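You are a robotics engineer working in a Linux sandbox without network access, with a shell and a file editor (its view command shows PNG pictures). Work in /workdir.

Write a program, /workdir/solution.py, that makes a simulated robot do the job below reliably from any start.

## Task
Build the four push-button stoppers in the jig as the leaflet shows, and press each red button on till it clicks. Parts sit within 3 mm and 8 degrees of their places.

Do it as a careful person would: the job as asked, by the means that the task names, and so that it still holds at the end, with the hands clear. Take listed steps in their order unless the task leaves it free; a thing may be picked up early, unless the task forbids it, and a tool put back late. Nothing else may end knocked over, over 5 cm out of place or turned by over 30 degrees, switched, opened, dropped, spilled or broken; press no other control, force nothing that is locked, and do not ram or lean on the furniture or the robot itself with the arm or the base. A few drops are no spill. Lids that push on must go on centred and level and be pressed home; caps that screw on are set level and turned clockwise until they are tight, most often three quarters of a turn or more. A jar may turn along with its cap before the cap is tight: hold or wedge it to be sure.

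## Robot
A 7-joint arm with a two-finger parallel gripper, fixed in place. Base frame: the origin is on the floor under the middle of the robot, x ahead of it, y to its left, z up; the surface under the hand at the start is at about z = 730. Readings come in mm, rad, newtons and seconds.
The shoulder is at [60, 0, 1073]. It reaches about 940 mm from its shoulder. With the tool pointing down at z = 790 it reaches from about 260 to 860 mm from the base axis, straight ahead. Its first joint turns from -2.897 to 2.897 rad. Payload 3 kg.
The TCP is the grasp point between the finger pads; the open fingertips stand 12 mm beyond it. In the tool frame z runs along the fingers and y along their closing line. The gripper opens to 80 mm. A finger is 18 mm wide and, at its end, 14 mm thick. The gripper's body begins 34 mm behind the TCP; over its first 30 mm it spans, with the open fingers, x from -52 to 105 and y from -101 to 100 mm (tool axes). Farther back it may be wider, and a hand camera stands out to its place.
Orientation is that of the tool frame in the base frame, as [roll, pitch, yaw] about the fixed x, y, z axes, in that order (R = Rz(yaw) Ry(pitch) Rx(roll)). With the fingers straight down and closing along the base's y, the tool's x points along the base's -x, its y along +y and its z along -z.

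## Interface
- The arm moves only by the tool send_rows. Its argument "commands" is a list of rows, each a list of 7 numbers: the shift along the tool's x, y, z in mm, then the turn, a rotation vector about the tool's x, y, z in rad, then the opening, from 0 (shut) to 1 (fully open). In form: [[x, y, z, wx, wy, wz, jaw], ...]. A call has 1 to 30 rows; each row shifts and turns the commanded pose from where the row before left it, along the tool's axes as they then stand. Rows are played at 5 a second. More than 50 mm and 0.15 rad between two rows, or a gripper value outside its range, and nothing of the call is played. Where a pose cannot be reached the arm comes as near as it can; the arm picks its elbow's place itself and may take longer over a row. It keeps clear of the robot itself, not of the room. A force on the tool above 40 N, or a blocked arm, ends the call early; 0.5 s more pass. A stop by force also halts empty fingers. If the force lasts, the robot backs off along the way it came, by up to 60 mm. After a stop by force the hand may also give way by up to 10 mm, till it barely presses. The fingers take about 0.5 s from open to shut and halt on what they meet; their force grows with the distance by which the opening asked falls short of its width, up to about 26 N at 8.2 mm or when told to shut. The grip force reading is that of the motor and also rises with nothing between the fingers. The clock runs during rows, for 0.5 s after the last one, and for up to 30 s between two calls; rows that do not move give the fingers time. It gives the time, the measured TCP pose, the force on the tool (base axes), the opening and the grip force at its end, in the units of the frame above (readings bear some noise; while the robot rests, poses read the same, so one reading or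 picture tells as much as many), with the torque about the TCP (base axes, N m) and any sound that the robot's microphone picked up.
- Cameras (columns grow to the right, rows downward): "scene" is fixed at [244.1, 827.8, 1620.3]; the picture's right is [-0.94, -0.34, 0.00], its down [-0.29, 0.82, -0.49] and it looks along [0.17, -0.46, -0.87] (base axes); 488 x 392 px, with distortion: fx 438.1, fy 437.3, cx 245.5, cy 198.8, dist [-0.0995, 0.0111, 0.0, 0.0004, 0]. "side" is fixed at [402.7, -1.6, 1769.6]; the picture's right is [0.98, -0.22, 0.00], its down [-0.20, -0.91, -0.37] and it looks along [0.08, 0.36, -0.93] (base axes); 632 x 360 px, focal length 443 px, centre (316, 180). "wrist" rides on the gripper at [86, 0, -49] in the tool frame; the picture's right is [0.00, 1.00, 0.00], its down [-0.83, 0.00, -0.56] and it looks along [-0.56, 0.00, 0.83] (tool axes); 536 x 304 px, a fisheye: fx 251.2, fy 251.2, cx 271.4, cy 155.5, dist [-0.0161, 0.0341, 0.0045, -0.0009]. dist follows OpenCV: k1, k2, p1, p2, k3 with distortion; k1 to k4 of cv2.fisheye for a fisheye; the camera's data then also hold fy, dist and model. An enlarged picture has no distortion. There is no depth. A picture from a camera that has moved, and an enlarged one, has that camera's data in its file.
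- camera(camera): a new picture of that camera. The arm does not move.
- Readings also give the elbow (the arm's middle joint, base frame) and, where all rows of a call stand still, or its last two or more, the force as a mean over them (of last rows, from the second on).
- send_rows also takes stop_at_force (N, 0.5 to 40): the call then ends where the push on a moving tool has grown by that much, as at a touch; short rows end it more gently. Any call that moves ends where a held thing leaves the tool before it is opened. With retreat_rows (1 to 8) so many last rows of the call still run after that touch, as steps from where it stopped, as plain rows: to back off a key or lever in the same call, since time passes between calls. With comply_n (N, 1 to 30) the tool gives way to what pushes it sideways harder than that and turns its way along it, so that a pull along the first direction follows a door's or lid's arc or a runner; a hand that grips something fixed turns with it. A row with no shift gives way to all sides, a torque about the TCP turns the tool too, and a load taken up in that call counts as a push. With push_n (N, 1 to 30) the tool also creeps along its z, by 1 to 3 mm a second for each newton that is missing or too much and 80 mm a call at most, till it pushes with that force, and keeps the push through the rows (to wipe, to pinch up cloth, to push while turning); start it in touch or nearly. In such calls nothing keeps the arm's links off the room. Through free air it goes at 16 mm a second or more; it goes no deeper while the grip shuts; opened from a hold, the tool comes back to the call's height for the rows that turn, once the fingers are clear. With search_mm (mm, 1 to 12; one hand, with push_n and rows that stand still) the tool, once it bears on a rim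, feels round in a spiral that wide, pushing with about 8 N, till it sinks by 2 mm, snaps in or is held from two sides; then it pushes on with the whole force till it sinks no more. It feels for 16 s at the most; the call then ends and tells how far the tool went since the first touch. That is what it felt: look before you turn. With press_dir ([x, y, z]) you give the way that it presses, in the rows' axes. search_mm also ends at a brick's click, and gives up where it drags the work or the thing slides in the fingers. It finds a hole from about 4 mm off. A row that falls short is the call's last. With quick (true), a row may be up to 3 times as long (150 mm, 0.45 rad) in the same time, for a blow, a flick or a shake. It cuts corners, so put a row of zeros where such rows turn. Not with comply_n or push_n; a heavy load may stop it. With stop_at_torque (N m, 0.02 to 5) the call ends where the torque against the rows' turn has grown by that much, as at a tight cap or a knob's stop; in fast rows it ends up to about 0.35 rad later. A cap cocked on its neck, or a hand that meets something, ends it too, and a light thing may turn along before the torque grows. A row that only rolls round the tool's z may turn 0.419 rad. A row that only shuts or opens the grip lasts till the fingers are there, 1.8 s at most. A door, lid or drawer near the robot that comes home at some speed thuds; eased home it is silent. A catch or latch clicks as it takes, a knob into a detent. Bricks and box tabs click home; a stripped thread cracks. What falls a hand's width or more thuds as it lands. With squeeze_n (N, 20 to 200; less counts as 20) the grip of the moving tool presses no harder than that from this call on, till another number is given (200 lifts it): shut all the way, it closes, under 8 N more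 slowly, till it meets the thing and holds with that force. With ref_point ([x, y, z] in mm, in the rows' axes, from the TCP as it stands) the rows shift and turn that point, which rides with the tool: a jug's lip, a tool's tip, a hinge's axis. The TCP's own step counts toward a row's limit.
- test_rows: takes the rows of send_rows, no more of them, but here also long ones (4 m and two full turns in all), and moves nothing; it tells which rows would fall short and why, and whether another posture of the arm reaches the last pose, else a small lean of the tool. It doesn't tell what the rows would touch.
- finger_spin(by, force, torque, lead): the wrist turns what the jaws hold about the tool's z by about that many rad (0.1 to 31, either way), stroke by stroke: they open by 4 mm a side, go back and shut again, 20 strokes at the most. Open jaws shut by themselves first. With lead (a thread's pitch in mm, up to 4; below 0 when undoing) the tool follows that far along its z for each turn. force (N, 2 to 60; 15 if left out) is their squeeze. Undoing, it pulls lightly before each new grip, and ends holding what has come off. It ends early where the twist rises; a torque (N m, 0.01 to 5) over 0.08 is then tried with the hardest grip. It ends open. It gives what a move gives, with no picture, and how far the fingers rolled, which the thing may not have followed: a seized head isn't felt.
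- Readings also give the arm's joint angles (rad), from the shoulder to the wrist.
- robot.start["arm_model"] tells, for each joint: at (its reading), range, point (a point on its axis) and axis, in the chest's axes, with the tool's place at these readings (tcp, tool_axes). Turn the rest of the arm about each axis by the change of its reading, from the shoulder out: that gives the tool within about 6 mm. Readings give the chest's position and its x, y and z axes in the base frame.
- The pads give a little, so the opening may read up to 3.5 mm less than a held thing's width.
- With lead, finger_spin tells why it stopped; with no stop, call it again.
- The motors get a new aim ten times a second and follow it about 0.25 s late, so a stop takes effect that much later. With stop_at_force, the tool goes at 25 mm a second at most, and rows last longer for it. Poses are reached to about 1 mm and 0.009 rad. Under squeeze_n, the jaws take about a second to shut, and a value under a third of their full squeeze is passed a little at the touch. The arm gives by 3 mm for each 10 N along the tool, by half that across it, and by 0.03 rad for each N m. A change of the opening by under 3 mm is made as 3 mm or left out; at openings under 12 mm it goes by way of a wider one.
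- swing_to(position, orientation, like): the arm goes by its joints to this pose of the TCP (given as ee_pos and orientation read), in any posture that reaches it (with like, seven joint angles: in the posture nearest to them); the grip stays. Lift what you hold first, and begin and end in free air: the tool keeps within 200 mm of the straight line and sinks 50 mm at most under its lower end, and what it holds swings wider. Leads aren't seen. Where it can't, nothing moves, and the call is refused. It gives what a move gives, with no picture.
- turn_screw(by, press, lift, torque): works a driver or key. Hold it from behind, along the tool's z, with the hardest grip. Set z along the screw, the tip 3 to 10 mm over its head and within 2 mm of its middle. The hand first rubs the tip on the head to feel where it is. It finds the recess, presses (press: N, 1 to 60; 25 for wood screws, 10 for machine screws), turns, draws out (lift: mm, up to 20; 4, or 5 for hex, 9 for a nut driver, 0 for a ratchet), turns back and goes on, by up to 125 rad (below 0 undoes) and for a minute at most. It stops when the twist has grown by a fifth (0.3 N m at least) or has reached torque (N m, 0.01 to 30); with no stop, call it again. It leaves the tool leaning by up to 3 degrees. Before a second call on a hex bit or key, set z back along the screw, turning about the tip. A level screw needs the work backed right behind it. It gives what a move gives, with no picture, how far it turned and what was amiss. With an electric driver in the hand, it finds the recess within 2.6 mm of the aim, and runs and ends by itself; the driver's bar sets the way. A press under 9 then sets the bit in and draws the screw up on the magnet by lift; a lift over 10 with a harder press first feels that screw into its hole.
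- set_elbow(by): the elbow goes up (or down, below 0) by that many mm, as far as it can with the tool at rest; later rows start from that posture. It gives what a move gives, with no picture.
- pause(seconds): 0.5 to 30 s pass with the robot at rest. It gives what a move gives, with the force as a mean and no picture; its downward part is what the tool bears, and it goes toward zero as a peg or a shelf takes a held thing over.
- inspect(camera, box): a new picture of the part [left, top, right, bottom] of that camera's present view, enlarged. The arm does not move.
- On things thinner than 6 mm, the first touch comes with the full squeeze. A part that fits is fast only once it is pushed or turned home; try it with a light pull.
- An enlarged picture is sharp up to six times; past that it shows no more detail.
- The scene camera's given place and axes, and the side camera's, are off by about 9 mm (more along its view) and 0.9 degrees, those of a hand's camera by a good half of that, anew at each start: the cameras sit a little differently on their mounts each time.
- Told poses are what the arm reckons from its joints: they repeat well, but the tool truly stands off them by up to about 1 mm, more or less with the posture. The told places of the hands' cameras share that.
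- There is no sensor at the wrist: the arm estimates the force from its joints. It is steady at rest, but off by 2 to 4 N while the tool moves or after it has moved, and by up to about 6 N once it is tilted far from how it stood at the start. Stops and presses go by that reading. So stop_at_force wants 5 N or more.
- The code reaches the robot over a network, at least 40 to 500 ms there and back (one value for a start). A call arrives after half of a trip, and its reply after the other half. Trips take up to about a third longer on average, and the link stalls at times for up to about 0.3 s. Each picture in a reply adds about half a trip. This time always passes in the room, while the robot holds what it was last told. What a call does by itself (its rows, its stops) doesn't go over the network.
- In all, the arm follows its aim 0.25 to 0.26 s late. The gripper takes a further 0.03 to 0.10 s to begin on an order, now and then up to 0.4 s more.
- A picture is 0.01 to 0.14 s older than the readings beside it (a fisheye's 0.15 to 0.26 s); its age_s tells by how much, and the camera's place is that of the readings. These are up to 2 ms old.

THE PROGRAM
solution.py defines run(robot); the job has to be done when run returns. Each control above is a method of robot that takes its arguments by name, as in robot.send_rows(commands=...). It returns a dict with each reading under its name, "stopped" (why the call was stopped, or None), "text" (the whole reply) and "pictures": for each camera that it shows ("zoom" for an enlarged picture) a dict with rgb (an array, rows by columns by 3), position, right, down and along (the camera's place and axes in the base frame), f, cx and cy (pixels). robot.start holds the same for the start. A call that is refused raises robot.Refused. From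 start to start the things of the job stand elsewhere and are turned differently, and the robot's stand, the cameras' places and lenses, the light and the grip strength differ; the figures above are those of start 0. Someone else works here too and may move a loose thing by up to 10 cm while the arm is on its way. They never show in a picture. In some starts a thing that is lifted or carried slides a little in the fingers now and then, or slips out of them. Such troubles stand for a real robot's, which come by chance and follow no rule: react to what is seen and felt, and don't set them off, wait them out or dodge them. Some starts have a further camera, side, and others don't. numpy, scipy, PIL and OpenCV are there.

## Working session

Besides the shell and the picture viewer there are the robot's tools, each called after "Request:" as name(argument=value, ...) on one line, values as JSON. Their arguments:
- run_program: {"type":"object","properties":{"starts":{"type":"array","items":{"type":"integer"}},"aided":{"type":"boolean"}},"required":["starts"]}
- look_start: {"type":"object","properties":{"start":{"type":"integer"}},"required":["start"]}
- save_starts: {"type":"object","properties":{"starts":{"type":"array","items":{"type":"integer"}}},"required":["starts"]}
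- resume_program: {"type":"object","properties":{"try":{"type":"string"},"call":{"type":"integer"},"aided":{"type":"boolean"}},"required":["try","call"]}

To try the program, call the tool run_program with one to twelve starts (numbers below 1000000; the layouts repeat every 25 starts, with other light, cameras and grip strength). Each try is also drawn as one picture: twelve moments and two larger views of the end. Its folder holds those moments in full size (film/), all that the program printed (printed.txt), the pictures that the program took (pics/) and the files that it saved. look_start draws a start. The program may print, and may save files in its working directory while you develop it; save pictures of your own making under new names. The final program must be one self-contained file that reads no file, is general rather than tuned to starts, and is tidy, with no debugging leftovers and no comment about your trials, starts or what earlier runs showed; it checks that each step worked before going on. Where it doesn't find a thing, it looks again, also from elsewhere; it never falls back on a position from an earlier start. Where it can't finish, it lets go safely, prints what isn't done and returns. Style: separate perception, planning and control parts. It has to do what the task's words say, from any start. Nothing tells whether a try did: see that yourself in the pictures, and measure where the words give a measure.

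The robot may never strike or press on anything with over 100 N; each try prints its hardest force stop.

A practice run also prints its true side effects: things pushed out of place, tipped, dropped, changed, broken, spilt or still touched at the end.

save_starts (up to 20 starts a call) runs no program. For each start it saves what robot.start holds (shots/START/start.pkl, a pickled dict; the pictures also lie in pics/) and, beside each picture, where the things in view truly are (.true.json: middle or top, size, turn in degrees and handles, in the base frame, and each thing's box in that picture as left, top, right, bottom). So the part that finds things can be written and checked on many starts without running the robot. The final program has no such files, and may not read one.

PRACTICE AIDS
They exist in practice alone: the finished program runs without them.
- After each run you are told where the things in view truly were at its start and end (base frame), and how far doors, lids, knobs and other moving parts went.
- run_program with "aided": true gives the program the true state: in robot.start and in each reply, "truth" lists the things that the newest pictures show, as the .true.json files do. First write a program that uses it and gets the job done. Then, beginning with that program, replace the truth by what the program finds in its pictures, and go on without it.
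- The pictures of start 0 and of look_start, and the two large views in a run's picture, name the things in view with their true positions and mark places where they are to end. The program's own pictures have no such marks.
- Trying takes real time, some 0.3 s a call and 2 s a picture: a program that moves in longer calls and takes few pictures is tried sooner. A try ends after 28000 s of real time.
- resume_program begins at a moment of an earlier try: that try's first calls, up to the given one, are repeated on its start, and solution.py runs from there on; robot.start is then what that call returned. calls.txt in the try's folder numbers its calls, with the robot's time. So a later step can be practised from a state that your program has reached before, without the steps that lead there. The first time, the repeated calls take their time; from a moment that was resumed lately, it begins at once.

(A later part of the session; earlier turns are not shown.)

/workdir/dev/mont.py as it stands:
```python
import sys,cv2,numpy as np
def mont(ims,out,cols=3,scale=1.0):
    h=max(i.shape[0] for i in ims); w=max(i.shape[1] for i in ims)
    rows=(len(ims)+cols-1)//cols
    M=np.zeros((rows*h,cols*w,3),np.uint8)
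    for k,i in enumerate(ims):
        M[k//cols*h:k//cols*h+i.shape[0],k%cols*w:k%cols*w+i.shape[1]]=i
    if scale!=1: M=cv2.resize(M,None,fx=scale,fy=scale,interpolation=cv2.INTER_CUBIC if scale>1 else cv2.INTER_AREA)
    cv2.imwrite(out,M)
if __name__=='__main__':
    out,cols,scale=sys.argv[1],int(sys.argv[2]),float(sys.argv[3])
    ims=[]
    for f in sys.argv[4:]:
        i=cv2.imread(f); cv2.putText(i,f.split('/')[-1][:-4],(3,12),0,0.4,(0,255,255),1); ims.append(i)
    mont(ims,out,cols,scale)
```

```bash
cd /workdir; cat src/c_planning.py
```

```text
# ======================================================================================
# Planning
# ======================================================================================

SHOULDER = np.array([60.0, 0.0, 1073.0])
UPPER_ARM, FOREARM, FOREARM_BEND = 326.6, 392.8, 0.212
ARM_REACH = 714.0                         # from the shoulder to the wrist, with a little in hand
WRIST_BACK, WRIST_ASIDE = 207.0, 88.0     # the wrist from the TCP, along and across the tool
TWIST_RANGE = (-1.7, 3.35)                # of the tool against the forearm
FOREARM_BALLS = np.array([(0, 0, 58), (0, 78, 57), (70, 88, 44), (140, 78, 44), (200, 45, 52),
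                          (265, 0, 62), (335, 0, 62)], float)       # back from the wrist, to its left, radius
CARRY = 74.0                              # height of a carried part's underside over the table
ROOMY = 4.0                               # a gap that needs no second thought
LANE = 95.0                               # parts are carried past the nests this far before or behind them
RIGHTS_ITSELF = 0.6                       # the tilt from which any part falls back on its foot
LEANS = np.radians([0, -15, 15, -25, 25, 35, -35, -45, -52])


@dataclass
class Grasp:
    part: Part
    pose: Pose
    opening: float
    room: float = 0.0

    @property
    def above(self):
        """Where the hand looks at the part from, and lifts it to."""
        return self.pose.moved(max(TABLE_HEIGHT + CARRY - self.part.bottom, 25) * UP)


@dataclass
class Hold:
    """A part in the fingers, with its pose in the tool frame."""
    kind: Kind
    foot: np.ndarray
    axes: np.ndarray

    @classmethod
    def of(cls, part, pose):
        return cls(part.kind, (part.foot - pose.at) @ pose.axes, pose.axes.T @ part.axes)

    def part(self, pose):
        return Part(self.kind, pose.at + pose.axes @ self.foot, pose.axes @ self.axes)

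    def skin(self):
        return self.foot + self.kind.shape.skin @ self.axes.T


def bearing(point):
    return azimuth(point - SHOULDER)


class Posture:
    """How the arm stands, near enough, with the tool at a pose and the elbow up."""

    def __init__(self, pose):
        along = pose.axes[:, 2]
        head = pose.at - WRIST_BACK * along
        wrist = head - WRIST_ASIDE * unit(head - SHOULDER)
        for _ in range(2):
            span, outward = np.linalg.norm(wrist - SHOULDER), heading(bearing(wrist))
            corner = np.arccos(np.clip((span ** 2 + FOREARM ** 2 - UPPER_ARM ** 2) / (2 * span * FOREARM), -1, 1))
            dip = np.arcsin((SHOULDER[2] - wrist[2]) / span) + corner + FOREARM_BEND
            lead = min(dip, 0.7, np.arctan2(-along[2], along @ outward) - 0.25)
            ahead = outward * np.cos(lead) - UP * np.sin(lead)
            inward = unit(along * (ahead @ along) - ahead)
            wrist = head + WRIST_ASIDE * inward
        left, forearm = cross(along, inward), outward * np.cos(dip) - UP * np.sin(dip)
        twist = np.arctan2(-pose.axes[:, 0] @ left, pose.axes[:, 0] @ inward)
        twist += 2 * np.pi * round((pose.yaw - bearing(pose.at) - twist) / (2 * np.pi))
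        self.aside = cross(UP, outward)
        bent_inward = along @ cross(self.aside, forearm) > 0.4 * abs(along @ self.aside) - 0.15      # else the wrist flips
        self.reachable = (np.linalg.norm(wrist - SHOULDER) <= ARM_REACH and level_distance(head, SHOULDER) > 215
                          and TWIST_RANGE[0] <= twist <= TWIST_RANGE[1] and bent_inward)
        self.balls = np.vstack([head + np.outer([75, 38, 0, -36], along), (head + wrist) / 2,
                                wrist - np.outer(FOREARM_BALLS[:, 0], forearm) + np.outer(FOREARM_BALLS[:, 1], left)])
        self.radii = np.concatenate([np.full(5, 54.0), FOREARM_BALLS[:, 2]])


class Surroundings:
    """Everything that the arm could meet, leaving out a part that it is to take."""

    def __init__(self, scene, without=None):
        self.jig, self.table = scene.jig, scene.table
        things = scene.jig.nests + [scene.card] + [part for part in scene.loose if part is not without]
        self.points = np.vstack([scene.jig.plate()] + [thing.skin() for thing in things])
        self.tree = cKDTree(self.points)
        self.footprints = cKDTree(self.points[self.points[:, 2] < scene.jig.table + CARRY, :2])

    def room(self, poses, opening, hold=None, enough=-np.inf):
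        """The least gap round the arm, the hand and what it holds; no more is sought once it is under enough."""
        boxes = np.vstack([HAND_BOXES, finger_boxes(opening)])
        corners = box_corners(boxes).reshape(-1, 3)
        held = hold.skin() if hold else corners[-1:]
        lower, upper = corners.min(0) - 30, corners.max(0) + 30
        least = 30.0
        for pose in poses:
            posture = Posture(pose)
            if not posture.reachable:
                return -np.inf
            hand, balls = self.jig.local(pose.at + np.vstack([corners, held]) @ pose.axes.T), self.jig.local(posture.balls)
            least = min(least, hand[:8 * len(HAND_BOXES), 2].min(), (balls[:, 2] - posture.radii).min(),
                        *(gaps.min() for gaps in self.table.wall_gaps(hand[:, 0])),
                        *((gaps - posture.radii).min() for gaps in self.table.wall_gaps(balls[:, 0])))
            if least >= enough:
                local = (self.points - pose.at) @ pose.axes
                local = local[((local > lower) & (local < upper)).all(1), None]
                gaps = np.maximum(np.maximum(boxes[:, 0] - local, local - boxes[:, 1]), 0)
                least = min(least, np.sqrt((gaps ** 2).sum(-1).min(initial=900.0)),
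                            (self.tree.query(posture.balls)[0] - posture.radii).min(),
                            self.tree.query(pose.at + held @ pose.axes.T, distance_upper_bound=30)[0].min())
            if least < enough:
                break
        return least


def lowest(pose, boxes):
    return pose.at[2] + (box_corners(boxes) @ pose.axes[2]).min()


def way_down(top, pose):
    return [pose] + pose.steps_to(top, 12, 1)


def would_grip(pose, part):
    """Whether the pads cover enough of the band by which a part is held, and miss a stem's foot."""
    axis = part.axes[:, 2]
    band = part.foot + np.outer(part.kind.hub + np.arange(-4, 5), axis)
    covered = Block(pose, np.array([(-8, -5, -9), (8, 5, 11)])).contains(band).sum()
    return covered >= 4 and not (part.kind is STEM and axis @ pose.axes[:, 2] > 0.25)


def left_to_right(hold):
    """The tilt that a held part keeps when the tool has leaned as far as it can to stand it up."""
    return min(hold.part(Pose(np.zeros(3), 0.0, lean)).tilt for lean in np.radians(np.arange(-48, 33, 8)))


def grasp_options(scene, part, lean):
    """Ways to take a part with the tool leaning so far, each with how much speaks against it."""
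    kind, axis = part.kind, part.axes[:, 2]
    offsets = [(0, 0)]                        # ahead and up, from the middle of the grip
    if part.astray:
        offsets = lattice([0, -5, 5], [0, 3, 7, 11])
    elif lean:
        offsets.append(min(6, kind.shape.height / 3) * np.array([-np.sign(lean), 0.6 * (kind.grip > 25)]))
    for yaw in bearing(part.foot) + np.radians(np.arange(-95, 215, 5 if abs(lean) > 0.4 or part.astray else 10)):
        askew = abs(axis @ heading(yaw + np.pi / 2))
        if askew > 0.15:
            continue
        centred = Pose(part.foot + axis * (kind.hub if part.tilt > 0.4 else kind.grip), yaw, lean)
        centred = centred.moved(UP * max(0, scene.jig.table + 1.5 - lowest(centred, finger_boxes(0))))
        handicap = abs(yaw - scene.jig.facing) * (0.3 if lean else 1) + 3 * (lean != 0) + 4 * abs(lean)
        if part.astray:
            left = left_to_right(Hold.of(part, centred))
            handicap += 40 * askew + 25 * max(0, left - 0.25) + 15 * (left > RIGHTS_ITSELF)
        for ahead, up in offsets:
            pose = centred.moved(ahead * heading(yaw) + up * UP)
            if would_grip(pose, part) or not part.astray:
                tried = sum(pose.is_like(other) for other in scene.failed)
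                for spare in (18, 9):
                    yield Grasp(part, pose, kind.width + spare), handicap + 0.3 * np.hypot(ahead, up) + (spare < 12) + 6 * tried


def plan_grasp(scene, part, leans=LEANS):
    """The best grasp: with room round it, little turning, and the tool upright or ready to right the part; or None."""
    around = Surroundings(scene, without=part)
    best, best_merit = None, -np.inf
    for lean in leans:
        for grasp, handicap in sorted(grasp_options(scene, part, lean), key=lambda option: option[1]):
            needed = max(1.0, (best_merit + handicap) / 2)
            if needed < 8:
                grasp.room = around.room(way_down(grasp.above, grasp.pose), grasp.opening, enough=needed)
                if grasp.room > needed:
                    best, best_merit = grasp, 2 * min(grasp.room, 8) - handicap
        if best and not part.astray and best.room > (ROOMY if lean == 0 else 6):
            break
    return best


def choose_grasp(scene, kind, near):
    """The grasp of a known part of a kind, one that is astray first and else the handiest; or None."""
    parts = sorted((part for part in scene.loose if part.kind is kind),
                   key=lambda part: (not part.astray, level_distance(part.foot, near)))
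    for part in parts:
        grasp = plan_grasp(scene, part, LEANS if part.astray else [0])
        if grasp and (part.astray or grasp.room > ROOMY):
            return grasp
    return max(filter(None, (plan_grasp(scene, part) for part in parts)), key=lambda grasp: grasp.room, default=None)


def choose_clearing(scene, kind):
    """The grasp of a part that stands close by one of this kind, or None."""
    gaps = [(level_distance(part.middle, other.middle) - kind.shape.radius - other.kind.shape.radius, other)
            for part in scene.loose for other in scene.loose if part.kind is kind and other is not part]
    grasps = (plan_grasp(scene, other) for gap, other in sorted(gaps, key=lambda pair: pair[0]) if gap < 35)
    return next(filter(None, grasps), None)


def in_the_open(scene, pose, reach=680):
    """The pose, moved level till it is well within reach and off the walls."""
    right = scene.jig.local(pose.at)[0]
    for side, gap in zip(scene.table.walls, scene.table.wall_gaps(right)):
        pose = pose.moved(-side * scene.jig.axes[:, 0] * max(0, 135 - gap))
    distance = level_distance(pose.at, SHOULDER)
    return pose.moved(heading(bearing(pose.at)) * (np.clip(distance, 290, reach) - distance))


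def plan_route(scene, start, goal, opening, hold):
    """Poses to pass on a short way to the goal that is in reach and clear, or None.

    A held part is carried over bare table where that can be done.
    """
    around, jig = Surroundings(scene), scene.jig
    front = jig.local(scene.card.foot)[1] - 150

    def at_depth(pose, away):
        return pose.moved(jig.axes[:, 1] * (away - jig.local(pose.at)[1]))

    def stops(pose):
        before_card = at_depth(pose, min(jig.local(pose.at)[1], front))
        return [[]] + [[replace(stop, lean=0.0)] for stop in
                       (in_the_open(scene, pose), before_card, in_the_open(scene, before_card))]

    def cost(route):
        legs = [(a.at, b.at, np.linalg.norm(b.at - a.at)) for a, b in zip([start] + route, route)]
        total = sum(length + 1 for _, _, length in legs)
        if hold:
            track = np.vstack([np.linspace(a, b, int(length / 6) + 1) for a, b, length in legs if level_distance(a, b) > 1] + [goal.at])
            total += 20 * (around.footprints.query(track[:, :2])[0] < hold.kind.shape.radius + 8).sum()
        return total

    routes = [[goal]]
    for lift in (0, 15, 40, 90):
        z = max(start.at[2], goal.at[2]) + lift
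        first, last = start.at_height(z), goal.at_height(z)
        middles = [[*early, *late] for early in stops(first) for late in stops(last)]
        for away in (-LANE, LANE) if hold else ():
            middles += [[*early, at_depth(last, away)] for early in stops(first) + [[at_depth(first, away)]]]
        routes += [[first, *middle, last, goal] for middle in middles]
    routes.sort(key=cost)
    ends = [around.room([pose], opening, hold) for pose in (start, goal)]
    for wanted in (12, 5):
        for route in routes:
            poses = [pose for a, b in zip([start] + route, route) for pose in a.steps_to(b, 12, 0.1)]
            leaving = [pose for pose in poses if level_distance(pose.at, start.at) < 25]
            arriving = [pose for pose in poses if level_distance(pose.at, goal.at) < 25]
            between = [pose for pose in poses if min(level_distance(pose.at, end.at) for end in (start, goal)) >= 25]
            close = min(wanted, *(max(end, -5) - 0.5 for end in ends))
            if around.room(between, opening, hold, wanted) >= wanted and around.room(arriving, opening, hold, close) >= close \
                    and (ends[0] == -np.inf or around.room(leaving, opening, hold, close) >= close):
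                return route
    return None


def resting_poses(hold):
    """Poses that set a held part down at the origin, best first: upright if it can be, else on its side."""
    options = []
    for lean in np.radians(np.arange(-55, 46, 2.5)):
        pose = Pose(np.zeros(3), 0.0, lean)
        part = hold.part(pose)
        height = max(-part.bottom, 1.5 - lowest(pose, finger_boxes(0)), 5.5 - lowest(pose, HAND_BOXES))
        amiss = part.tilt if part.tilt < RIGHTS_ITSELF else 1 + abs(part.tilt - 1.6)
        options.append((amiss + (height + part.bottom) / 40, pose.at_height(height)))
    return [pose for _, pose in sorted(options, key=lambda option: option[0])]


def easy_to_take(scene, part):
    """Whether a part, let go like this, could be put in next, or at least be stood up."""
    if part.tilt < RIGHTS_ITSELF:
        grasp = plan_grasp(scene, Part(part.kind, np.append(part.foot[:2], scene.jig.table)), [0])
        return grasp is not None and grasp.room > ROOMY
    grasp = plan_grasp(scene, part, [lean for lean in LEANS if abs(lean) > 0.5])
    return grasp is not None and grasp.room > ROOMY and left_to_right(Hold.of(part, grasp.pose)) < RIGHTS_ITSELF


def plan_put_down(scene, hold, pose):
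    """A pose near by that sets a held part on bare table, where it is easy to take again; or None."""
    jig, around = scene.jig, Surroundings(scene)
    left, right, near, _ = scene.table.area
    spots = jig.place(lattice(np.arange(left + 70, right - 69, 20), np.arange(near + 55, 100, 20), [0]))
    spots = sorted((spot for spot in spots if 330 < level_distance(spot, SHOULDER) < 760), key=lambda spot: level_distance(spot, pose.at))
    gaps = around.footprints.query(np.array(spots)[:, :2])[0] - hold.kind.shape.radius
    for rest in resting_poses(hold)[:13:4]:
        for least, most in ((40, np.inf), (24, 40), (12, 24)):
            for spot in [spot for spot, gap in zip(spots, gaps) if least <= gap < most][:60]:
                present = pose.yaw + (bearing(spot) - bearing(pose.at)) * (pose.lean != 0)
                yaws = [present, *(bearing(spot) + np.radians(np.arange(-90, 181, 22.5)))]
                for yaw in sorted(yaws, key=lambda yaw: abs(yaw - present)):
                    goal = Pose(spot + rest.at, yaw, rest.lean)
                    goal = goal.moved((spot - hold.part(goal).middle) * [1, 1, 0])
                    if around.room(way_down(goal.moved(CARRY * UP), goal), hold.kind.width + 14, hold, 5) < 5:
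                        continue
                    if easy_to_take(scene, hold.part(goal)):
                        return goal
                    if hold.part(goal).tilt < RIGHTS_ITSELF:
                        break
    return None


def plan_looks(scene, point, camera):
    """Two poses from which the hand camera sees a point well, from different sides; or none."""
    around, looks = Surroundings(scene), []
    for yaw, lean in lattice(bearing(point) + np.radians(np.arange(-90, 181, 30)), np.radians([0, -20, 20, 35, -40])):
        pose = camera.aim(point, 180, yaw, lean)
        if around.room([pose], FULL_OPENING, enough=12) >= 12:
            sight = unit(camera.eye(pose) - point)
            clear = around.tree.query(point + np.outer(np.arange(25, 130, 8), sight))[0].min()
            looks.append((min(clear, 22) / 30 - 0.3 * abs(lean) - 0.03 * abs(yaw - scene.jig.facing), sight, pose))
    pairs = [(a[0] + b[0] + min(np.arccos(min(a[1] @ b[1], 1)), 0.9) * 2, a[2], b[2]) for i, a in enumerate(looks) for b in looks[:i]]
    return max(pairs, key=lambda pair: pair[0])[1:] if pairs else ()
```

```bash
cd /workdir; cat src/d_control.py
```

```text
# ======================================================================================
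# Control
# ======================================================================================

OVER_NESTS = 102.0        # height of the TCP over the table at which the fingers clear a finished stopper


class Trouble(Exception):
    """A step did not work; the message says how."""


class Lost(Trouble):
    """No part of a kind can be had."""


class Dropped(Trouble):
    """The held part has left the fingers."""

    def __init__(self, kind):
        super().__init__(f"the {kind.name} left the fingers")
        self.kind = kind


class Arm:
    """Moves of the tool between poses, and of the fingers."""

    def __init__(self, robot):
        self.robot, self.reply = robot, robot.start
        self.opening = min(self.reply["grip_width"], FULL_OPENING)
        self.hold = None
        self.clicked = False

    @property
    def axes(self):
        return Rotation.from_euler("xyz", self.reply["orientation"]).as_matrix()

    @property
    def pose(self):
        at, axes = np.array(self.reply["ee_pos"], float), self.axes
        yaw = azimuth(axes[:, 1]) - np.pi / 2
        yaw += 2 * np.pi * round((bearing(at) - self.reply["joint angles"][6] - yaw) / (2 * np.pi))
        return Pose(at, yaw, float(np.arctan2(axes[:, 2] @ heading(yaw), -axes[2, 2])))

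    @property
    def width(self):
        return self.reply["grip_width"]

    @property
    def fingers(self):
        return [Block(self.pose, box) for box in finger_boxes(self.width)]

    def send(self, rows, **options):
        """Plays rows of shift and turn; tells whether they ran to their end."""
        jaw = min(self.opening / FULL_OPENING, 1.0)
        self.reply = self.robot.send_rows(commands=[[*map(float, row), jaw] for row in rows], **options)
        self.clicked |= any(line.startswith("heard") and ("snap" in line or "click" in line)
                            for line in self.reply["text"].splitlines())
        if self.hold and self.width < self.hold.kind.width - 5:
            kind = self.hold.kind
            self.open(kind.width + 8)
            raise Dropped(kind)
        return not self.reply["stopped"]

    def rest(self, rows, **options):
        return self.send(np.zeros((rows, 6)), **options)

    def move(self, route, step=None, **options):
        """Goes straight from pose to pose; tells whether nothing stopped it."""
        step = step or (22 if self.hold else 42)
        poses = [pose for a, b in zip([self.pose] + route, route) for pose in a.steps_to(b, step, 0.13)]
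        for first in range(0, len(poses), 29):
            at, axes, rows = self.pose.at, self.axes, []
            for pose in poses[first:first + 29]:
                swing = Rotation.from_matrix(axes.T @ pose.axes).as_rotvec()
                swing = unit(swing) * min(np.linalg.norm(swing), 0.145) * (np.linalg.norm(swing) > 0.007)
                rows.append([*((pose.at - at) @ axes), *swing])
                at, axes = pose.at, axes @ turn(swing)
            if not self.send(rows + [np.zeros(6)], **options):
                return False
        return True

    def raise_elbow(self):
        """Brings an elbow that has drifted aside back to the top, where the plans expect it."""
        if abs((self.reply["elbow"] - SHOULDER) @ Posture(self.pose).aside) > 120:
            with suppress(self.robot.Refused):
                self.reply = self.robot.set_elbow(by=150)

    def settle(self, pose, tolerance=0.35):
        """Goes to a pose close by and takes out the error that a move leaves."""
        for _ in range(4):
            if abs(self.pose.at - pose.at).max() < tolerance:
                return
            self.move([pose])

    def lower(self, pose, step, force):
        """Goes to a pose gently; tells whether it got there without meeting anything."""
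        self.move([pose], step, stop_at_force=force)
        return np.linalg.norm(self.pose.at - pose.at) < 2.0

    def open(self, opening):
        self.opening, self.hold = opening, None
        self.rest(3)

    def close(self, squeeze):
        self.opening = 0.0
        self.rest(6, squeeze_n=squeeze)


class HandCamera:
    def __init__(self, arm):
        self.arm, self.correction = arm, np.zeros(6)
        self.lens = self.whole()
        self.mount = (self.lens.eye - arm.pose.at) @ arm.axes, arm.axes.T @ self.lens.axes

    def aim(self, target, distance, yaw, lean):
        """The pose that has the target in the middle of the picture."""
        pose = Pose(target, yaw, lean)
        return pose.moved(-pose.axes @ (self.mount[0] + distance * self.mount[1][:, 2]))

    def eye(self, pose):
        return pose.at + pose.axes @ self.mount[0]

    def whole(self):
        return View(self.arm.robot.camera(camera="wrist")["pictures"]["wrist"], self.correction)

    def shoot(self, points, margin=4):
        """An enlarged picture that takes in the points."""
        self.lens.told = self.arm.pose.at + self.arm.axes @ self.mount[0], self.arm.axes @ self.mount[1]
        pixels = self.lens.correct(self.correction).project(points)
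        lower = np.clip(pixels.min(0) - margin, 0, self.lens.size - 24)
        upper = np.clip(pixels.max(0) + margin, lower + 24, self.lens.size)
        reply = self.arm.robot.inspect(camera="wrist", box=[float(edge) for edge in (*lower, *upper)])
        return View(reply["pictures"]["zoom"], self.correction, self.arm.fingers)


class Builder:
    """The job, step by step."""

    def __init__(self, robot):
        self.robot, self.arm = robot, Arm(robot)
        self.camera = HandCamera(self.arm)
        self.scene, self.steps, self.last_missed = None, None, None

    # ---------------------------------------------------------------- getting to know the table

    def locate_jig(self):
        """Finds the jig roughly and brings the hand high over it."""
        arm, high = self.arm, TABLE_HEIGHT + 325
        guesses = [find_jig(View(picture), TABLE_HEIGHT) for picture in self.robot.start["pictures"].values()]
        lookouts = [(jig.origin, jig.facing) for jig in guesses if jig]
        lookouts += [(SHOULDER + 520 * heading(angle), angle) for angle in bearing(arm.pose.at) + np.array([0, -0.7, 0.7, -1.4])]
        arm.opening = FULL_OPENING
        for target, facing in lookouts:
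            arm.move([arm.pose.at_height(high), Pose(target - 90 * heading(facing), facing).at_height(high)])
            jig = find_jig(self.camera.whole(), TABLE_HEIGHT)
            if jig:
                return jig
        raise Trouble("the jig was not found")

    def calibrate_camera(self, jig):
        """Looks at the empty nests from several sides; gives the exact jig."""
        target = jig.place([0, 0, PLATE_HEIGHT])
        outline = jig.place(lattice([-150, 150], [-36, 36], [PLATE_HEIGHT]))
        sides = [(0, -30, 280), (70, 0, 300), (0, 0, 260), (-70, 0, 300), (0, 20, 280), (0, 0, 190)]
        for attempt in range(3):
            views = []
            for yaw, lean, distance in sides:
                self.arm.move([self.camera.aim(target, distance + 15 * attempt, jig.facing + np.radians(yaw), np.radians(lean))])
                self.arm.rest(1)
                views.append(self.camera.shoot(outline))
            correction, found, misfit = calibrate(views, jig)
            if misfit < 0.8:
                self.camera.correction = correction
                return found
        raise Trouble("the nests could not be measured")

    def measure_table(self, jig):
        """Finds the table's edges, and the walls beside it."""
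        for away, height in ((-135, 335), (-170, 380), (-100, 400)):
            self.arm.move([Pose(jig.place([0, away, height]), jig.facing)])
            self.arm.rest(1)
            table = find_table(self.camera.whole(), jig)
            if table:
                return table
        raise Trouble("the table's edges were not found")

    def read_leaflet(self, jig):
        """Finds the leaflet and reads which body goes in which nest."""
        card = None
        for right, distance in ((0, 450), (-70, 420), (70, 420), (0, 500)):
            self.arm.move([self.camera.aim(jig.place([right, 220, 115]), distance, jig.facing, np.radians(28))])
            card = find_card([self.camera.shoot(jig.place(lattice([-340, 340], [130, 300], [0, 200])))], jig) or card
            if card:
                panel = card.place(*lattice([95, 210], [160, 240]).T)
                bodies = read_body_order(self.camera.shoot(panel), card)
                if bodies:
                    return card, bodies
        raise Trouble("the leaflet could not be read")

    # ---------------------------------------------------------------- keeping track of the parts

    def note(self, parts):
        """Puts freshly seen parts in the map; gives those that are new to it."""
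        new = []
        for part in parts:
            rivals = [other for other in self.scene.loose if part.overlaps(other)]
            if not rivals:
                new.append(part)
            if all(part.score > other.score and not other.astray for other in rivals):
                self.scene.loose = [other for other in self.scene.loose if other not in rivals] + [part]
        return new

    def look_over(self, area):
        """A picture of an area (left, right, near, far) of the table, and the upright parts in it."""
        table = self.scene.table
        shown = table.clip(area, 25)
        view = self.camera.shoot(self.scene.jig.place(lattice(np.linspace(shown[0], shown[1], 3), shown[2:], [0, 35])))
        if self.arm.hold:
            view.covers.append(self.arm.hold.part(self.arm.pose))
        return view, spot_parts(view, self.scene, table.clip(area))

    def survey(self, shift=0.0):
        """Maps the upright parts afresh."""
        jig, table, seen = self.scene.jig, self.scene.table, []
        self.arm.opening = FULL_OPENING
        rights = np.linspace(table.left + 135, table.right - 135, 4) + shift
        for right in rights[::-1] if jig.local(self.arm.pose.at)[0] > 0 else rights:
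            self.travel(in_the_open(self.scene, Pose(jig.place([right, -50, 305]), jig.facing, np.radians(-10))))
            for near, far in ((table.near - 5, 40), (-10, table.far - 30)):
                seen += self.look_over((right - 180, right + 180, near, far))[1]
        self.scene.loose = [part for part in self.scene.loose if part.astray]
        self.note(seen)

    def study(self, kind, point):
        """Looks at a point from two sides for a part of this kind, lying in any way; gives it, or None."""
        views = []
        for pose in plan_looks(self.scene, point, self.camera):
            self.travel(pose)
            self.arm.rest(1)
            views.append(self.camera.shoot(point + (CUBE - 0.5) * (80 if kind is SPRING else 125)))
        return fit_fallen(views, self.scene, kind, point) if views else None

    def seek(self, kind, place):
        """Looks round a place for a part of this kind that the map lacks; tells whether it found one."""
        scene, area = self.scene, self.scene.jig.square(place, 135)
        right, away, _ = scene.jig.local(place)
        self.arm.opening = FULL_OPENING
        self.travel(in_the_open(scene, Pose(scene.jig.place([right, min(away - 20, 0), 230]), scene.jig.facing, np.radians(-14))))
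        view, parts = self.look_over(area)
        if any(part.kind is kind for part in self.note([part for part in parts if part.score > PLAIN_FIT])):
            return True
        for point in suspect_places(view, scene, kind, scene.table.clip(area))[:3]:
            part = self.study(kind, point)
            if part:
                scene.loose.append(part)
                return True
        return False

    def search(self, kind, shift):
        """Looks all over the table for a part of this kind, first for one that stands and then for a fallen one."""
        jig, table = self.scene.jig, self.scene.table
        self.survey(shift)
        if any(part.kind is kind for part in self.scene.loose):
            return
        places = jig.place(lattice(np.linspace(table.left + 110, table.right - 110, 5) + shift / 2,
                                   np.linspace(table.near + 110, table.far - 130, 3), [0]))
        any(self.seek(kind, place) for place in sorted(places, key=lambda place: level_distance(place, self.last_missed)))

    def sight(self, part):
        """Looks at a part and its neighbours from over it; gives the part as it is now, or None."""
        scene = self.scene
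        view, parts = self.look_over(scene.jig.square(part.middle, 62))
        seen = fit_part(view, part, 6, covers=scene.jig.nests)
        parts = [other for other in parts if not any(other.overlaps(known) for known in scene.loose if known.astray)]
        scene.loose = [other for other in scene.loose if other is not part and not any(other.overlaps(new) for new in parts)]
        rivals = [other for other in parts if other.overlaps(seen) and other.kind is not part.kind]
        if seen.score < GOOD_FIT or rivals or not has_looks(view, seen, scene.table):
            scene.loose += parts
            return None
        scene.loose += [seen] + [other for other in parts if not other.overlaps(seen)]
        return seen

    # ---------------------------------------------------------------- handling parts

    def travel(self, goal):
        arm = self.arm
        for _ in range(3):
            route = plan_route(self.scene, arm.pose, goal, max(arm.opening, arm.width), arm.hold)
            arrived = route and arm.move(route) and np.linalg.norm(arm.pose.at - goal.at) < 5
            arm.raise_elbow()
            if arrived:
                return
            self.rise(min(arm.pose.at[2] - self.scene.jig.table + 30, 200))
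        raise Trouble("the hand could not get to where it was wanted")

    def rise(self, height):
        self.arm.move([self.arm.pose.at_height(max(self.arm.pose.at[2], self.scene.jig.table + height))])

    def take(self, grasp):
        """Takes a loose part; tells whether it is in the fingers."""
        arm, scene, kind = self.arm, self.scene, grasp.part.kind
        arm.opening = grasp.opening
        self.travel(grasp.above)
        part = self.sight(grasp.part)
        if part is None:
            self.miss(kind, grasp.part.middle)
            return False
        grasp = replace(grasp, part=part, pose=grasp.pose.moved(part.foot - grasp.part.foot))
        if Surroundings(scene, without=part).room(way_down(grasp.above, grasp.pose), grasp.opening) < min(grasp.room, ROOMY) - 0.9:
            return False
        arm.move([grasp.above])
        if arm.lower(grasp.pose.moved(2 * UP), 5, 9):
            arm.settle(grasp.pose, 0.5)
            hold = Hold.of(part, arm.pose)
            arm.close(kind.squeeze)
            if -4.5 < arm.width - kind.width < 1.5:
                scene.loose.remove(part)
                arm.hold = hold
                arm.move([grasp.above])
                return True
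            arm.open(grasp.opening)
        scene.failed.append(grasp.pose)
        scene.loose.remove(part)
        arm.move([grasp.above])
        self.miss(kind, part.middle)
        return False

    def miss(self, kind, place):
        """Deals with a part that is not where, or not as, it was thought to be."""
        known = sum(part.kind is kind for part in self.scene.loose + self.scene.jig.built())
        if known < sum(step.count(kind) for step in self.steps):
            self.last_missed = place
            self.seek(kind, place)

    def put_down(self):
        """Sets the held part on bare table, as nearly upright as it can."""
        arm, scene, hold = self.arm, self.scene, self.arm.hold
        for _ in range(3):
            goal = plan_put_down(scene, hold, arm.pose)
            if goal is None:
                break
            self.travel(goal.moved(CARRY * UP))
            part = hold.part(goal)
            if any(level_distance(other.middle, part.middle) < 70 for other in self.note(self.look_over(scene.jig.square(part.middle, 62))[1])):
                continue
            arm.move([goal.moved(25 * UP)])
            arm.lower(goal, 2, 6)
            arm.open(hold.kind.width + 14)
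            arm.move([goal.moved(CARRY * UP)])
            if part.tilt < RIGHTS_ITSELF:
                scene.loose.append(Part(hold.kind, np.append(part.foot[:2], scene.jig.table)))
            else:
                self.miss(hold.kind, part.middle)
            return
        raise Trouble(f"there is no room to put the {hold.kind.name} down")

    def fetch(self, kind, nest):
        """Gets a part of this kind into the upright hand, standing it up or making room first if need be."""
        shifts = [-45, 45]
        for _ in range(14):
            grasp = choose_grasp(self.scene, kind, nest.floor) or choose_clearing(self.scene, kind)
            if grasp is None and not shifts:
                break
            if grasp is None:
                self.search(kind, shifts.pop())
            elif self.take(grasp):
                if grasp.part.kind is kind and grasp.pose.lean == 0 and grasp.part.tilt < 0.07:
                    return
                self.put_down()
        raise Lost(f"no {kind.name} could be picked up")

    # ---------------------------------------------------------------- building

    def check_hold(self):
        """Measures the part in the fingers; tells whether it still sits as it was taken."""
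        arm = self.arm
        expected = arm.hold.part(arm.pose)
        view = self.camera.shoot(np.vstack([expected.skin(), expected.moved(-8 * UP).skin()]), 14)
        part = fit_held(view, expected, arm.axes)
        if part.score < GOOD_FIT:
            return False
        arm.hold = Hold.of(part, arm.pose)
        return part.tilt < 0.075 and np.linalg.norm(part.middle - expected.middle) < 2.5

    def over_nest(self, nest, height):
        """The pose that centres the held part over a nest, its foot so high over the plate."""
        pose = Pose(nest.axis, self.scene.jig.facing)
        return pose.moved(nest.axis + height * UP - self.arm.hold.part(pose).foot)

    def insert(self, nest):
        """Lowers the held part into its place; tells whether it went in and was let go."""
        arm, kind = self.arm, self.arm.hold.kind
        entry = NEST_RING.height if kind is STEM else STEM.shape.height
        self.travel(self.over_nest(nest, STEM.shape.height + 16))
        for _ in range(3):
            arm.move([self.over_nest(nest, entry + 16)])
            if not self.check_hold():
                break
            arm.settle(self.over_nest(nest, entry + 3))
            if self.press_on(nest) if kind is BUTTON else arm.lower(self.over_nest(nest, kind.let_go), 2.5, 12 if kind is SEAL else 7):
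                arm.open(kind.width + 12)
                self.rise(OVER_NESTS)
                return True
        arm.move([self.over_nest(nest, STEM.shape.height + 16)])
        return False

    def press_on(self, nest):
        """Sets the held button on its stem and presses; tells whether it clicked."""
        arm = self.arm
        arm.lower(self.over_nest(nest, BUTTON.seat + 0.5), 1.5, 6)
        for options in ({"push_n": 11}, {"push_n": 16}, {"push_n": 16, "search_mm": 2}):
            if not arm.clicked:
                arm.rest(10, **options)
        return arm.clicked

    def confirm(self, nest, kind, in_doubt):
        """Looks whether a part of this kind sits home in the nest, and notes where the stem's tip is."""
        arm, scene = self.arm, self.scene
        arm.open(70)
        for swing in (0, 0.6):
            self.travel(Pose(nest.floor, scene.jig.facing + swing).at_height(scene.jig.table + OVER_NESTS))
            view = self.camera.shoot(np.vstack([nest.seated(kind).skin(), nest.seated(STEM).skin()]), 10)
            part = fit_seated(view, nest, kind, scene.table, in_doubt) if kind is not BUTTON or arm.clicked else None
            if part:
                nest.parts.append(part)
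            if nest.parts and nest.parts[-1].kind is not BUTTON:
                nest.axis = find_axis(view, nest)
            if part:
                return True
        return False

    def attempt(self, nest, kind):
        """One go at adding a part to a nest; tells whether it is home."""
        arm = self.arm
        try:
            if arm.hold:
                self.put_down()
            self.fetch(kind, nest)
            arm.clicked = False
            if not self.insert(nest):
                self.put_down()
                return self.confirm(nest, kind, in_doubt=True)
            if self.confirm(nest, kind, in_doubt=False):
                return True
            self.miss(kind, nest.floor)
        except Dropped as drop:
            place = arm.pose.at
            self.rise(OVER_NESTS)
            if drop.kind is kind and level_distance(place, nest.floor) < 40 and self.confirm(nest, kind, in_doubt=True):
                return True
            self.miss(drop.kind, place)
        return False

    def add(self, nest, kind):
        """Adds a part to a nest; gives why that could not be done, or None."""
        reason = "it would not go in"
        for _ in range(6):
            try:
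                if self.attempt(nest, kind):
                    return None
            except Lost as trouble:
                return str(trouble)
            except Trouble as trouble:
                reason = str(trouble)
        return reason

    # ---------------------------------------------------------------- the job

    def prepare(self):
        jig = self.calibrate_camera(self.locate_jig())
        table = self.measure_table(jig)
        card, bodies = self.read_leaflet(jig)
        self.scene, self.last_missed = Scene(jig, table, card), jig.origin
        self.steps = [[STEM] * 4, [SEAL] * 4, bodies, [SPRING] * 4, [BUTTON] * 4]
        self.survey()
        if len(self.scene.loose) < 20:
            known = self.scene.loose
            self.survey(45)
            self.note(known)

    def build(self):
        """Does the leaflet's steps in their order; gives what is left undone."""
        undone = []
        for done, step in enumerate(self.steps):
            for nest, kind in zip(self.scene.jig.nests, step):
                reason = self.add(nest, kind) if len(nest.parts) == done else None
                if reason:
                    undone.append(f"nest {nest.name} from the {kind.name} on ({reason})")
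        return undone

    def withdraw(self):
        """Lets go of anything held, on the table or else on what is under it, and takes the hand clear."""
        arm = self.arm
        with suppress(Trouble):
            if arm.hold:
                self.put_down()
        with suppress(Trouble):
            if arm.hold:
                arm.lower(arm.pose.moved((self.scene.jig.table - arm.hold.part(arm.pose).bottom) * UP), 2, 6)
                arm.open(arm.hold.kind.width + 10)
        arm.move([arm.pose.at_height(max(arm.pose.at[2], TABLE_HEIGHT + 190))])


def run(robot):
    builder = Builder(robot)
    try:
        builder.prepare()
        undone = builder.build()
    except (Trouble, robot.Refused) as trouble:
        undone = [str(trouble)]
    builder.withdraw()
    print("Not done: " + "; ".join(undone) if undone else "All four stoppers are built and their buttons clicked.")
```

```bash
cd /workdir; cat src/z_dev.py; cat dev/exp7.py; cat dev/ld.py; cat dev/show.sh; ls runs; ls runs/017_start5/v | tr '\n' ' '
```

```text
# ------------------------------------------------------------------ dev wrapper
import re as _re, time as _time, traceback as _tb, pickle as _pk, os as _os
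_LOG = open('log.txt', 'w'); _N = [0]; _DEPTH = [0]; _CUR = [None]; _TRUTH = []; _LAST = [None]; _KEEP = []
def _log(*a): print(' ' * _DEPTH[0], *a, file=_LOG, flush=True)
def _f(x):
    if isinstance(x, Part): return f"<{x.kind.name} {x.foot.round(1).tolist()} ax{x.axes[:, 2].round(2).tolist() if x.axes[2, 2] < 0.9995 else ''} s{x.score:.2f}>"
    if isinstance(x, Pose): return f"<P {x.at.round(1).tolist()} y{np.degrees(x.yaw):.0f} l{np.degrees(x.lean):.0f}>"
    if isinstance(x, Grasp): return f"<G {_f(x.part)} {_f(x.pose)} o{x.opening:.0f} r{x.room:.1f}>"
    if isinstance(x, (Kind, Nest)): return x.name
    if isinstance(x, Table): return str(x)
    if isinstance(x, (list, tuple)): return '[' + ', '.join(_f(i) for i in x) + ']'
    if isinstance(x, np.ndarray): return str(x.round(2).tolist()) if x.size < 10 else 'arr'
    if isinstance(x, (float, np.floating)): return f'{x:.2f}'
    if isinstance(x, (int, str, bool, np.bool_, type(None))): return str(x)
    return type(x).__name__
class _Spy:
    def __init__(s, r): s.r = r; s.start = r.start; s.Refused = r.Refused
    def __getattr__(s, n):
        f = getattr(s.r, n)
        def g(**k):
            l = f(**k); _N[0] += 1
            if n in ('inspect', 'camera'): _TRUTH[:] = l.get('truth') or []
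            if n == 'send_rows': _LAST[0] = l
            if n == 'send_rows':
                lines = [t[:150] for t in l['text'].split('\n') if not _re.match(r'(clock|ee_pos|orientation|ft_force|mean force|torque|grip_|joint|elbow|chest|stops so)', t)]
                _log(f"#{_N[0]} t{l['clock']} n{len(k['commands'])}", {a: b for a, b in k.items() if a != 'commands'} or '', l['ee_pos'], 'F', l['ft_force'], 'w', l['grip_width'], l['grip_force'], *lines, *(['Q', l['joint angles']] if abs(l['joint angles'][4]) > 1.6 else []))
            elif n == 'set_elbow': _log(f'#{_N[0]}', n, 'stopped', _LAST[0]['elbow'], '->', l['elbow'], l['joint angles'], l['text'][-120:].replace('\n', ' '))
            else: _log(f'#{_N[0]}', n)
            return l
        return g
def _trace(cls, name):
    f = getattr(cls, name)
    def g(self, *a, **k):
        _log('>', name, _f(a)); _DEPTH[0] += 1
        try: r = f(self, *a, **k)
        except Exception as e:
            _DEPTH[0] -= 1; _log('!', name, repr(e)); raise
        _DEPTH[0] -= 1
        if r is not None: _log('<', name, _f(r))
        return r
    setattr(cls, name, g)
for _n, _v in list(vars(Builder).items()):
    if callable(_v) and not _n.startswith('_') and _n not in ('over_nest', 'note', 'rise'): _trace(Builder, _n)
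_shoot = HandCamera.shoot
def _shoot2(self, *a, **k):
    v = _shoot(self, *a, **k); v.n = _N[0]; b = _CUR[0]; fr = _tb.extract_stack()
    v.truth = list(_TRUTH); v.why = [x.name for x in fr if x.name in vars(Builder)][-1]
    _os.makedirs('v', exist_ok=True); cv2.imwrite(f'v/{v.n:03d}_{v.why}.png', v.rgb[..., ::-1])
    P = lambda p: (p.kind.name, p.foot, p.axes, p.score)
    _KEEP.append(dict(n=v.n, truth=v.truth, q=self.arm.reply['joint angles'], why=v.why, told=v.told, focal=v.focal, centre=v.centre, corr=self.correction, pose=vars(self.arm.pose), width=self.arm.width,
                      hold=self.arm.hold and (self.arm.hold.kind.name, self.arm.hold.foot, self.arm.hold.axes),
                      scene=b.scene and dict(jig=(b.scene.jig.origin, b.scene.jig.facing), table=vars(b.scene.table), card=(b.scene.card.foot, b.scene.card.facing), loose=[P(p) for p in b.scene.loose],
                                             nests=[(n.axis, [P(p) for p in n.parts]) for n in b.scene.jig.nests])))
    return v
HandCamera.shoot = _shoot2
_fit = fit_part
def fit_part(view, part, *a, **k):
    r = _fit(view, part, *a, **k)
    if _tb.extract_stack()[-2].name in (*vars(Builder), 'fit_seated', 'find_axis'): _log('fit', _f(r), 'moved', _f(r.foot - part.foot), 'tip' if k.get('shape') else '', _true(r))
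    return r
def _true(r):
    T = [t for t in _TRUTH if r.kind.name.split()[-1] == t['name'].split()[-1] and np.linalg.norm(np.array(t['centre']) - r.middle) < 25]
    return ' '.join(f"TRUE{(np.array(t['centre']) - r.middle).round(1).tolist()} {t.get('size')}" for t in T)
_fh = fit_held
def fit_held(view, e, tool):
    r = _fh(view, e, tool); _log('held', _f(r), 'moved', _f((r.middle - e.middle) @ tool), _true(r)); return r
_ff = fit_fallen
def fit_fallen(views, scene, kind, m):
    r = _ff(views, scene, kind, m); _log('fallen', _f(r), _true(r) if r else ''); return r
_sp = suspect_places
def suspect_places(*a):
    r = _sp(*a); _log('suspects', _f(r)); return r
_cal = calibrate
def calibrate(views, jig):
    r = _cal(views, jig); _log('CAL', _f(r[0][:3]), _f(np.degrees(r[0][3:])), _f(r[1].origin), _f(np.degrees(r[1].facing)), _f(r[2])); return r
_init = Builder.__init__
def _init2(self, robot): _CUR[0] = self; _init(self, robot)
Builder.__init__ = _init2
_run = run
def run(robot):
    t = _time.time()
    try: _run(_Spy(robot))
    except Exception: _log(_tb.format_exc()); print(_tb.format_exc()[-600:])
    _pk.dump(_KEEP, open('views.pkl', 'wb')); _log('real', round(_time.time() - t), 'cpu', round(_time.process_time()))

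# ---- experiment: tip parts over on purpose, then build with them
_START = int(_re.findall(r'start(\d+)', _os.getcwd())[-1]) if 'start' in _os.getcwd() else -1
_rp, _ltr = resting_poses, left_to_right
def _full_tilt(p): return float(np.arccos(np.clip(p.axes[2, 2], -1, 1)))
def _tip(b, kind, target, near):
    global resting_poses, left_to_right
    def rp(hold):
        P = _rp(hold); return sorted(P, key=lambda p: abs(_full_tilt(hold.part(p)) - target) + hold.part(p).bottom / 60)
    left_to_right = lambda h: min(abs(_full_tilt(h.part(Pose(np.zeros(3), 0.0, l))) - target) for l in LEANS)
    try:
        parts = sorted((p for p in b.scene.loose if p.kind is kind), key=lambda p: (not p.astray, level_distance(p.foot, near)))
        g = next(filter(None, (plan_grasp(b.scene, p, LEANS if p.astray else np.radians([-45, 35])) for p in parts)))
    finally: left_to_right = _ltr
    if not b.take(g): return
    resting_poses = rp
    try: _log('INJ tip', kind.name, round(np.degrees(target))); b.put_down()
    finally: resting_poses = _rp
def _build(self):
    out = []
    for step in self.steps:
        kinds = step[:1] if step[0] not in (CREAM_BODY, BLACK_BODY) else step[:1]
        nest, kind = self.scene.jig.nests[0], kinds[0]
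        near = self.scene.jig.place([-100, -150, 0])
        try:
            _tip(self, kind, np.radians(100 if kind is STEM else 90), near)
            if kind in (BUTTON, CREAM_BODY, BLACK_BODY): _tip(self, kind, np.pi, near)
        except (Trouble, StopIteration) as t: _log('INJ failed', repr(t))
        r = self.add(nest, kind); out.append(f'{kind.name}: {r}')
        if r: break
    return out
Builder.build = _build
import sys,pickle,glob,json,time
exec(''.join(open(f'/workdir/src/{n}.py').read() for n in ('a_model','b_perception','c_planning')))
sys.path.insert(0,'/workdir/dev'); from mont import mont
KN={k.name:k for k in KINDS}
def views(run):
    out={}
    for r in pickle.load(open(f'/workdir/runs/{run}/views.pkl','rb')):
        rgb=cv2.imread(f"/workdir/runs/{run}/v/{r['n']:03d}_{r['why']}.png")[...,::-1]
        p,A=r['told']; r['pic']=dict(rgb=rgb,f=r['focal'][0],fy=r['focal'][1],cx=r['centre'][0]+.5,cy=r['centre'][1]+.5,position=p,right=A[:,0],down=A[:,1],along=A[:,2]); out[r['n']]=r
    return out
def view_of(r): return View(r['pic'],r['corr'])
def draw(v,parts,name,covers=(),shapes=None):
    im=cv2.resize(v.rgb[...,::-1].copy(),None,fx=2,fy=2,interpolation=cv2.INTER_CUBIC)
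    for i,p in enumerate(parts):
        sh=(shapes[i] if shapes else p.kind.shape).variants[0]
        pts,_=visible_edges(v,sh,p,0.7,covers)
        for u in (v.project(pts+p.foot)+.5)*2-.5: cv2.circle(im,tuple(int(round(x)) for x in u),1,[(0,255,255),(0,0,255),(0,255,0)][i%3],-1)
    cv2.imwrite(name,im)
def scene_in(r):
    s=r['scene']; sc=Scene(Jig(*s['jig']),Table(**s['table']),Card(*s['card']),[Part(KN[k],f,a,c) for k,f,a,c in s['loose']])
    for n,(ax,ps) in zip(sc.jig.nests,s['nests']): n.axis=ax; n.parts=[Part(KN[k],f,a,c) for k,f,a,c in ps]
    return sc
def pose_in(r): return Pose(**{k:r['pose'][k] for k in('at','yaw','lean')})
def view_of(r): return View(r['pic'],r['corr'],[Block(pose_in(r),b) for b in finger_boxes(r['width'])])
def scene_in(r,V=None):
    s=r['scene']; t=dict(s['table']); t.setdefault('colour',None); sc=Scene(Jig(*s['jig']),Table(**t),Card(*s['card']),[Part(KN[k],f,a,c) for k,f,a,c in s['loose']])
    for n,(ax,ps) in zip(sc.jig.nests,s['nests']): n.axis=ax; n.parts=[Part(KN[k],f,a,c) for k,f,a,c in ps]
    return sc
def wpic(f):
    d=json.load(open(f[:-4]+'.json')); d['rgb']=cv2.imread(f)[...,::-1]; return d
def table_of(run,r): return find_table(View(wpic(sorted(glob.glob(f'/workdir/{run}/pics/*wrist.png'))[-1]),r['corr']),Jig(*r['scene']['jig']))
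def truth_of(r): return [(t['name'],t['centre']) for t in r['truth']]
show() { awk -v a="#$2 " -v b="#$3 " 'index($0,a){p=1} p{print} index($0,b){exit}' runs/$1/log.txt | sed 's/; the commanded pose.*//; s/ \[[0-9.]*, [0-9.]*, [0-9.]*\]$//; s/^ *//' | grep -v "^[<>] \(look_over\|sight\|travel\)" | cut -c1-${4:-170}; }
brief() { awk -v a="#$2 " -v b="#$3 " 'BEGIN{p=(a=="# ")} index($0,a){p=1} /^ *#[0-9]/{n=$1} p&&(!/^ *#[0-9]/||/stopped|heard/){sub(/^ */,""); print n, $0} index($0,b){exit}' runs/$1/log.txt | sed 's/; the commanded pose.*//; s/ \[[0-9.]*, [0-9.]*, [0-9.]*\]$//; s/: the force on the tool changed by as much as was asked//' | grep -v " [<>] \(look_over\|sight\|travel\|seek\|study\|attempt\|fetch\|check_hold\|insert\|confirm\|add\) *\(\[\|True\|<\)" | cut -c1-${4:-150}; }
terse() { brief "$@" | grep -v "take True\|> put_down\| fit <\|seek False\|attempt False\|> press_on\|stopped in row 1[34]" | sed 's/suspects \(\[\[[^]]*\]\).*/suspects \1/; s/> take \[<G <\([a-z ]*\) \[[^]]*\] ax\([^s]*\)s\([0-9.]*\)> <P \[\([0-9-]*\)[.0-9]*, \([0-9-]*\)[.0-9]*, \([0-9]*\)[.0-9]*\]/take \1 \2 s\3 (\4,\5,\6)/; s/^\(#[0-9]*\) #[0-9]* /\1 /; s/\.\([0-9]\)[0-9]*, \([0-9-]*\.[0-9]\)[0-9]*, \([0-9]*\.[0-9]\)[0-9]*\]\]$/.\1, \2, \3]]/'; }
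002_start0
003_start0
004_start0
004_start3
005_start1
005_start10
005_start2
005_start4
005_start6
005_start8
006_start0
007_start0
008_start0
009_start0
010_start0
011_start0
012_start0
013_start6
014_start10
014_start4
014_start6
015_start0
015_start1
015_start10
015_start2
015_start4
015_start6
016_start0
016_start2
016_start3
017_start0
017_start2
017_start3
017_start5
006_calibrate_camera.png 009_calibrate_camera.png 012_calibrate_camera.png 015_calibrate_camera.png 018_calibrate_camera.png 021_calibrate_camera.png 029_read_leaflet.png 030_read_leaflet.png 032_look_over.png 033_look_over.png 035_look_over.png 036_look_over.png 038_look_over.png 039_look_over.png 041_look_over.png 042_look_over.png 044_look_over.png 051_look_over.png 057_look_over.png 060_study.png 063_study.png 067_look_over.png 077_look_over.png 083_look_over.png 092_check_hold.png 099_check_hold.png 108_confirm.png 110_look_over.png 117_look_over.png 123_look_over.png 126_study.png 129_study.png 132_study.png 135_study.png 138_look_over.png 145_look_over.png 151_look_over.png 162_check_hold.png 171_confirm.png 173_look_over.png 180_look_over.png 186_look_over.png 189_study.png 192_study.png 194_look_over.png 201_look_over.png 207_look_over.png 210_study.png 213_study.png 215_look_over.png 225_look_over.png 231_look_over.png 242_check_hold.png 249_confirm.png 251_look_over.png 259_look_over.png 261_look_over.png 272_check_hold.png 280_confirm.png 282_look_over.png 294_look_over.png 300_look_over.png 303_study.png 306_study.png 309_look_over.png 316_look_over.png 322_look_over.png 325_study.png 328_study.png 330_look_over.png 337_look_over.png 343_look_over.png 351_check_hold.png 361_check_hold.png 371_check_hold.png 379_look_over.png 386_confirm.png 388_confirm.png 390_look_over.png 401_check_hold.png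 411_check_hold.png 418_check_hold.png 429_look_over.png 436_confirm.png 438_confirm.png 440_look_over.png 448_check_hold.png 458_check_hold.png 465_check_hold.png 476_look_over.png 483_confirm.png 485_confirm.png 487_look_over.png 498_check_hold.png 507_check_hold.png 514_check_hold.png 525_look_over.png 532_confirm.png 534_confirm.png 536_look_over.png 545_check_hold.png 553_check_hold.png 563_check_hold.png 574_look_over.png 581_confirm.png 583_confirm.png 585_look_over.png 595_check_hold.png 605_check_hold.png 615_check_hold.png 626_look_over.png 633_confirm.png 635_confirm.png 
```

```bash
cd /workdir; cp -r src dev/src_v3; python3 dev/mont.py /tmp/m.png 3 0.9 runs/017_start5/v/{303_study,306_study,325_study,328_study,343_look_over,351_check_hold}.png; . dev/show.sh; terse 017_start5 282 388 170
```

```text
#290 INJ tip button 90
#293 set_elbow stopped [314.1, -76.9, 1263.0] -> [266.1, 51.0, 1321.0] [0.101, 0.464, 0.368, 2.185, 0.445, 0.918, -2.478] rm can: row 1 chest position: [0.0, -0.1, 1
#298 > miss [button, [452.9, 286.7, 748.5]]
#300 suspects [[452.51, 276.07, 747.86]
#306 fallen <button [458.6, 272.6, 747.1] ax[-0.86, 0.52, 0.0] s0.87> 
#306 take button [-0.86, 0.52, 0.0]  s0.87 (451,277,747) y149 l25> o52 r18.8>]
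#308 set_elbow stopped [310.0, -100.0, 1258.0] -> [254.9, 37.9, 1332.0] [-0.016, 0.421, 0.522, 2.306, 0.264, 0.714, -2.34] rm can: row 1 chest position: [-0.1, 0.0, 
#314 INJ tip button 180
#314 ! put_down Trouble('there is no room to put the button down')
#314 INJ failed Trouble('there is no room to put the button down')
#320 > miss [button, [452.9, 286.7, 747.4]]
#322 suspects [[454.38, 286.24, 746.39]
#328 fallen <button [458.9, 279.2, 747.0] ax[-0.58, 0.81, -0.0] s0.91> 
#328 take button [-0.58, 0.81, -0.0]  s0.91 (456,282,747) y125 l-25> o52 r10.8>]
#341 take button   s0.00 (456,284,748) y41 l0> o52 r13.3>]
#351 held <button [509.4, 406.7, 812.5] ax s0.92> moved [0.08, -0.67, -0.24] 
#356 t772.3 n7 {'stop_at_force': 6} [508.7, 408.1, 813.9] F [-1.6, -2.0, 1.7] w 33.0 29.1 stopped in row 6
#359 < press_on False
#361 held <button [507.2, 406.6, 808.8] ax[0.03, 0.03, 1.0] s0.93> moved [-0.06, -0.12, -0.55] 
#366 t801.2 n7 {'stop_at_force': 6} [507.9, 408.5, 813.6] F [0.1, -1.2, 0.8] w 33.0 29.0 stopped in row 5
#369 < press_on False
#371 held <button [507.0, 406.2, 808.1] ax[0.03, 0.03, 1.0] s0.94> moved [0.09, -0.49, -0.03] 
#373 t827.4 n7 {'stop_at_force': 6} [508.4, 409.4, 813.4] F [-1.2, -0.3, 2.0] w 33.0 28.7 stopped in row 7
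#376 < press_on False
#377 < insert False
```

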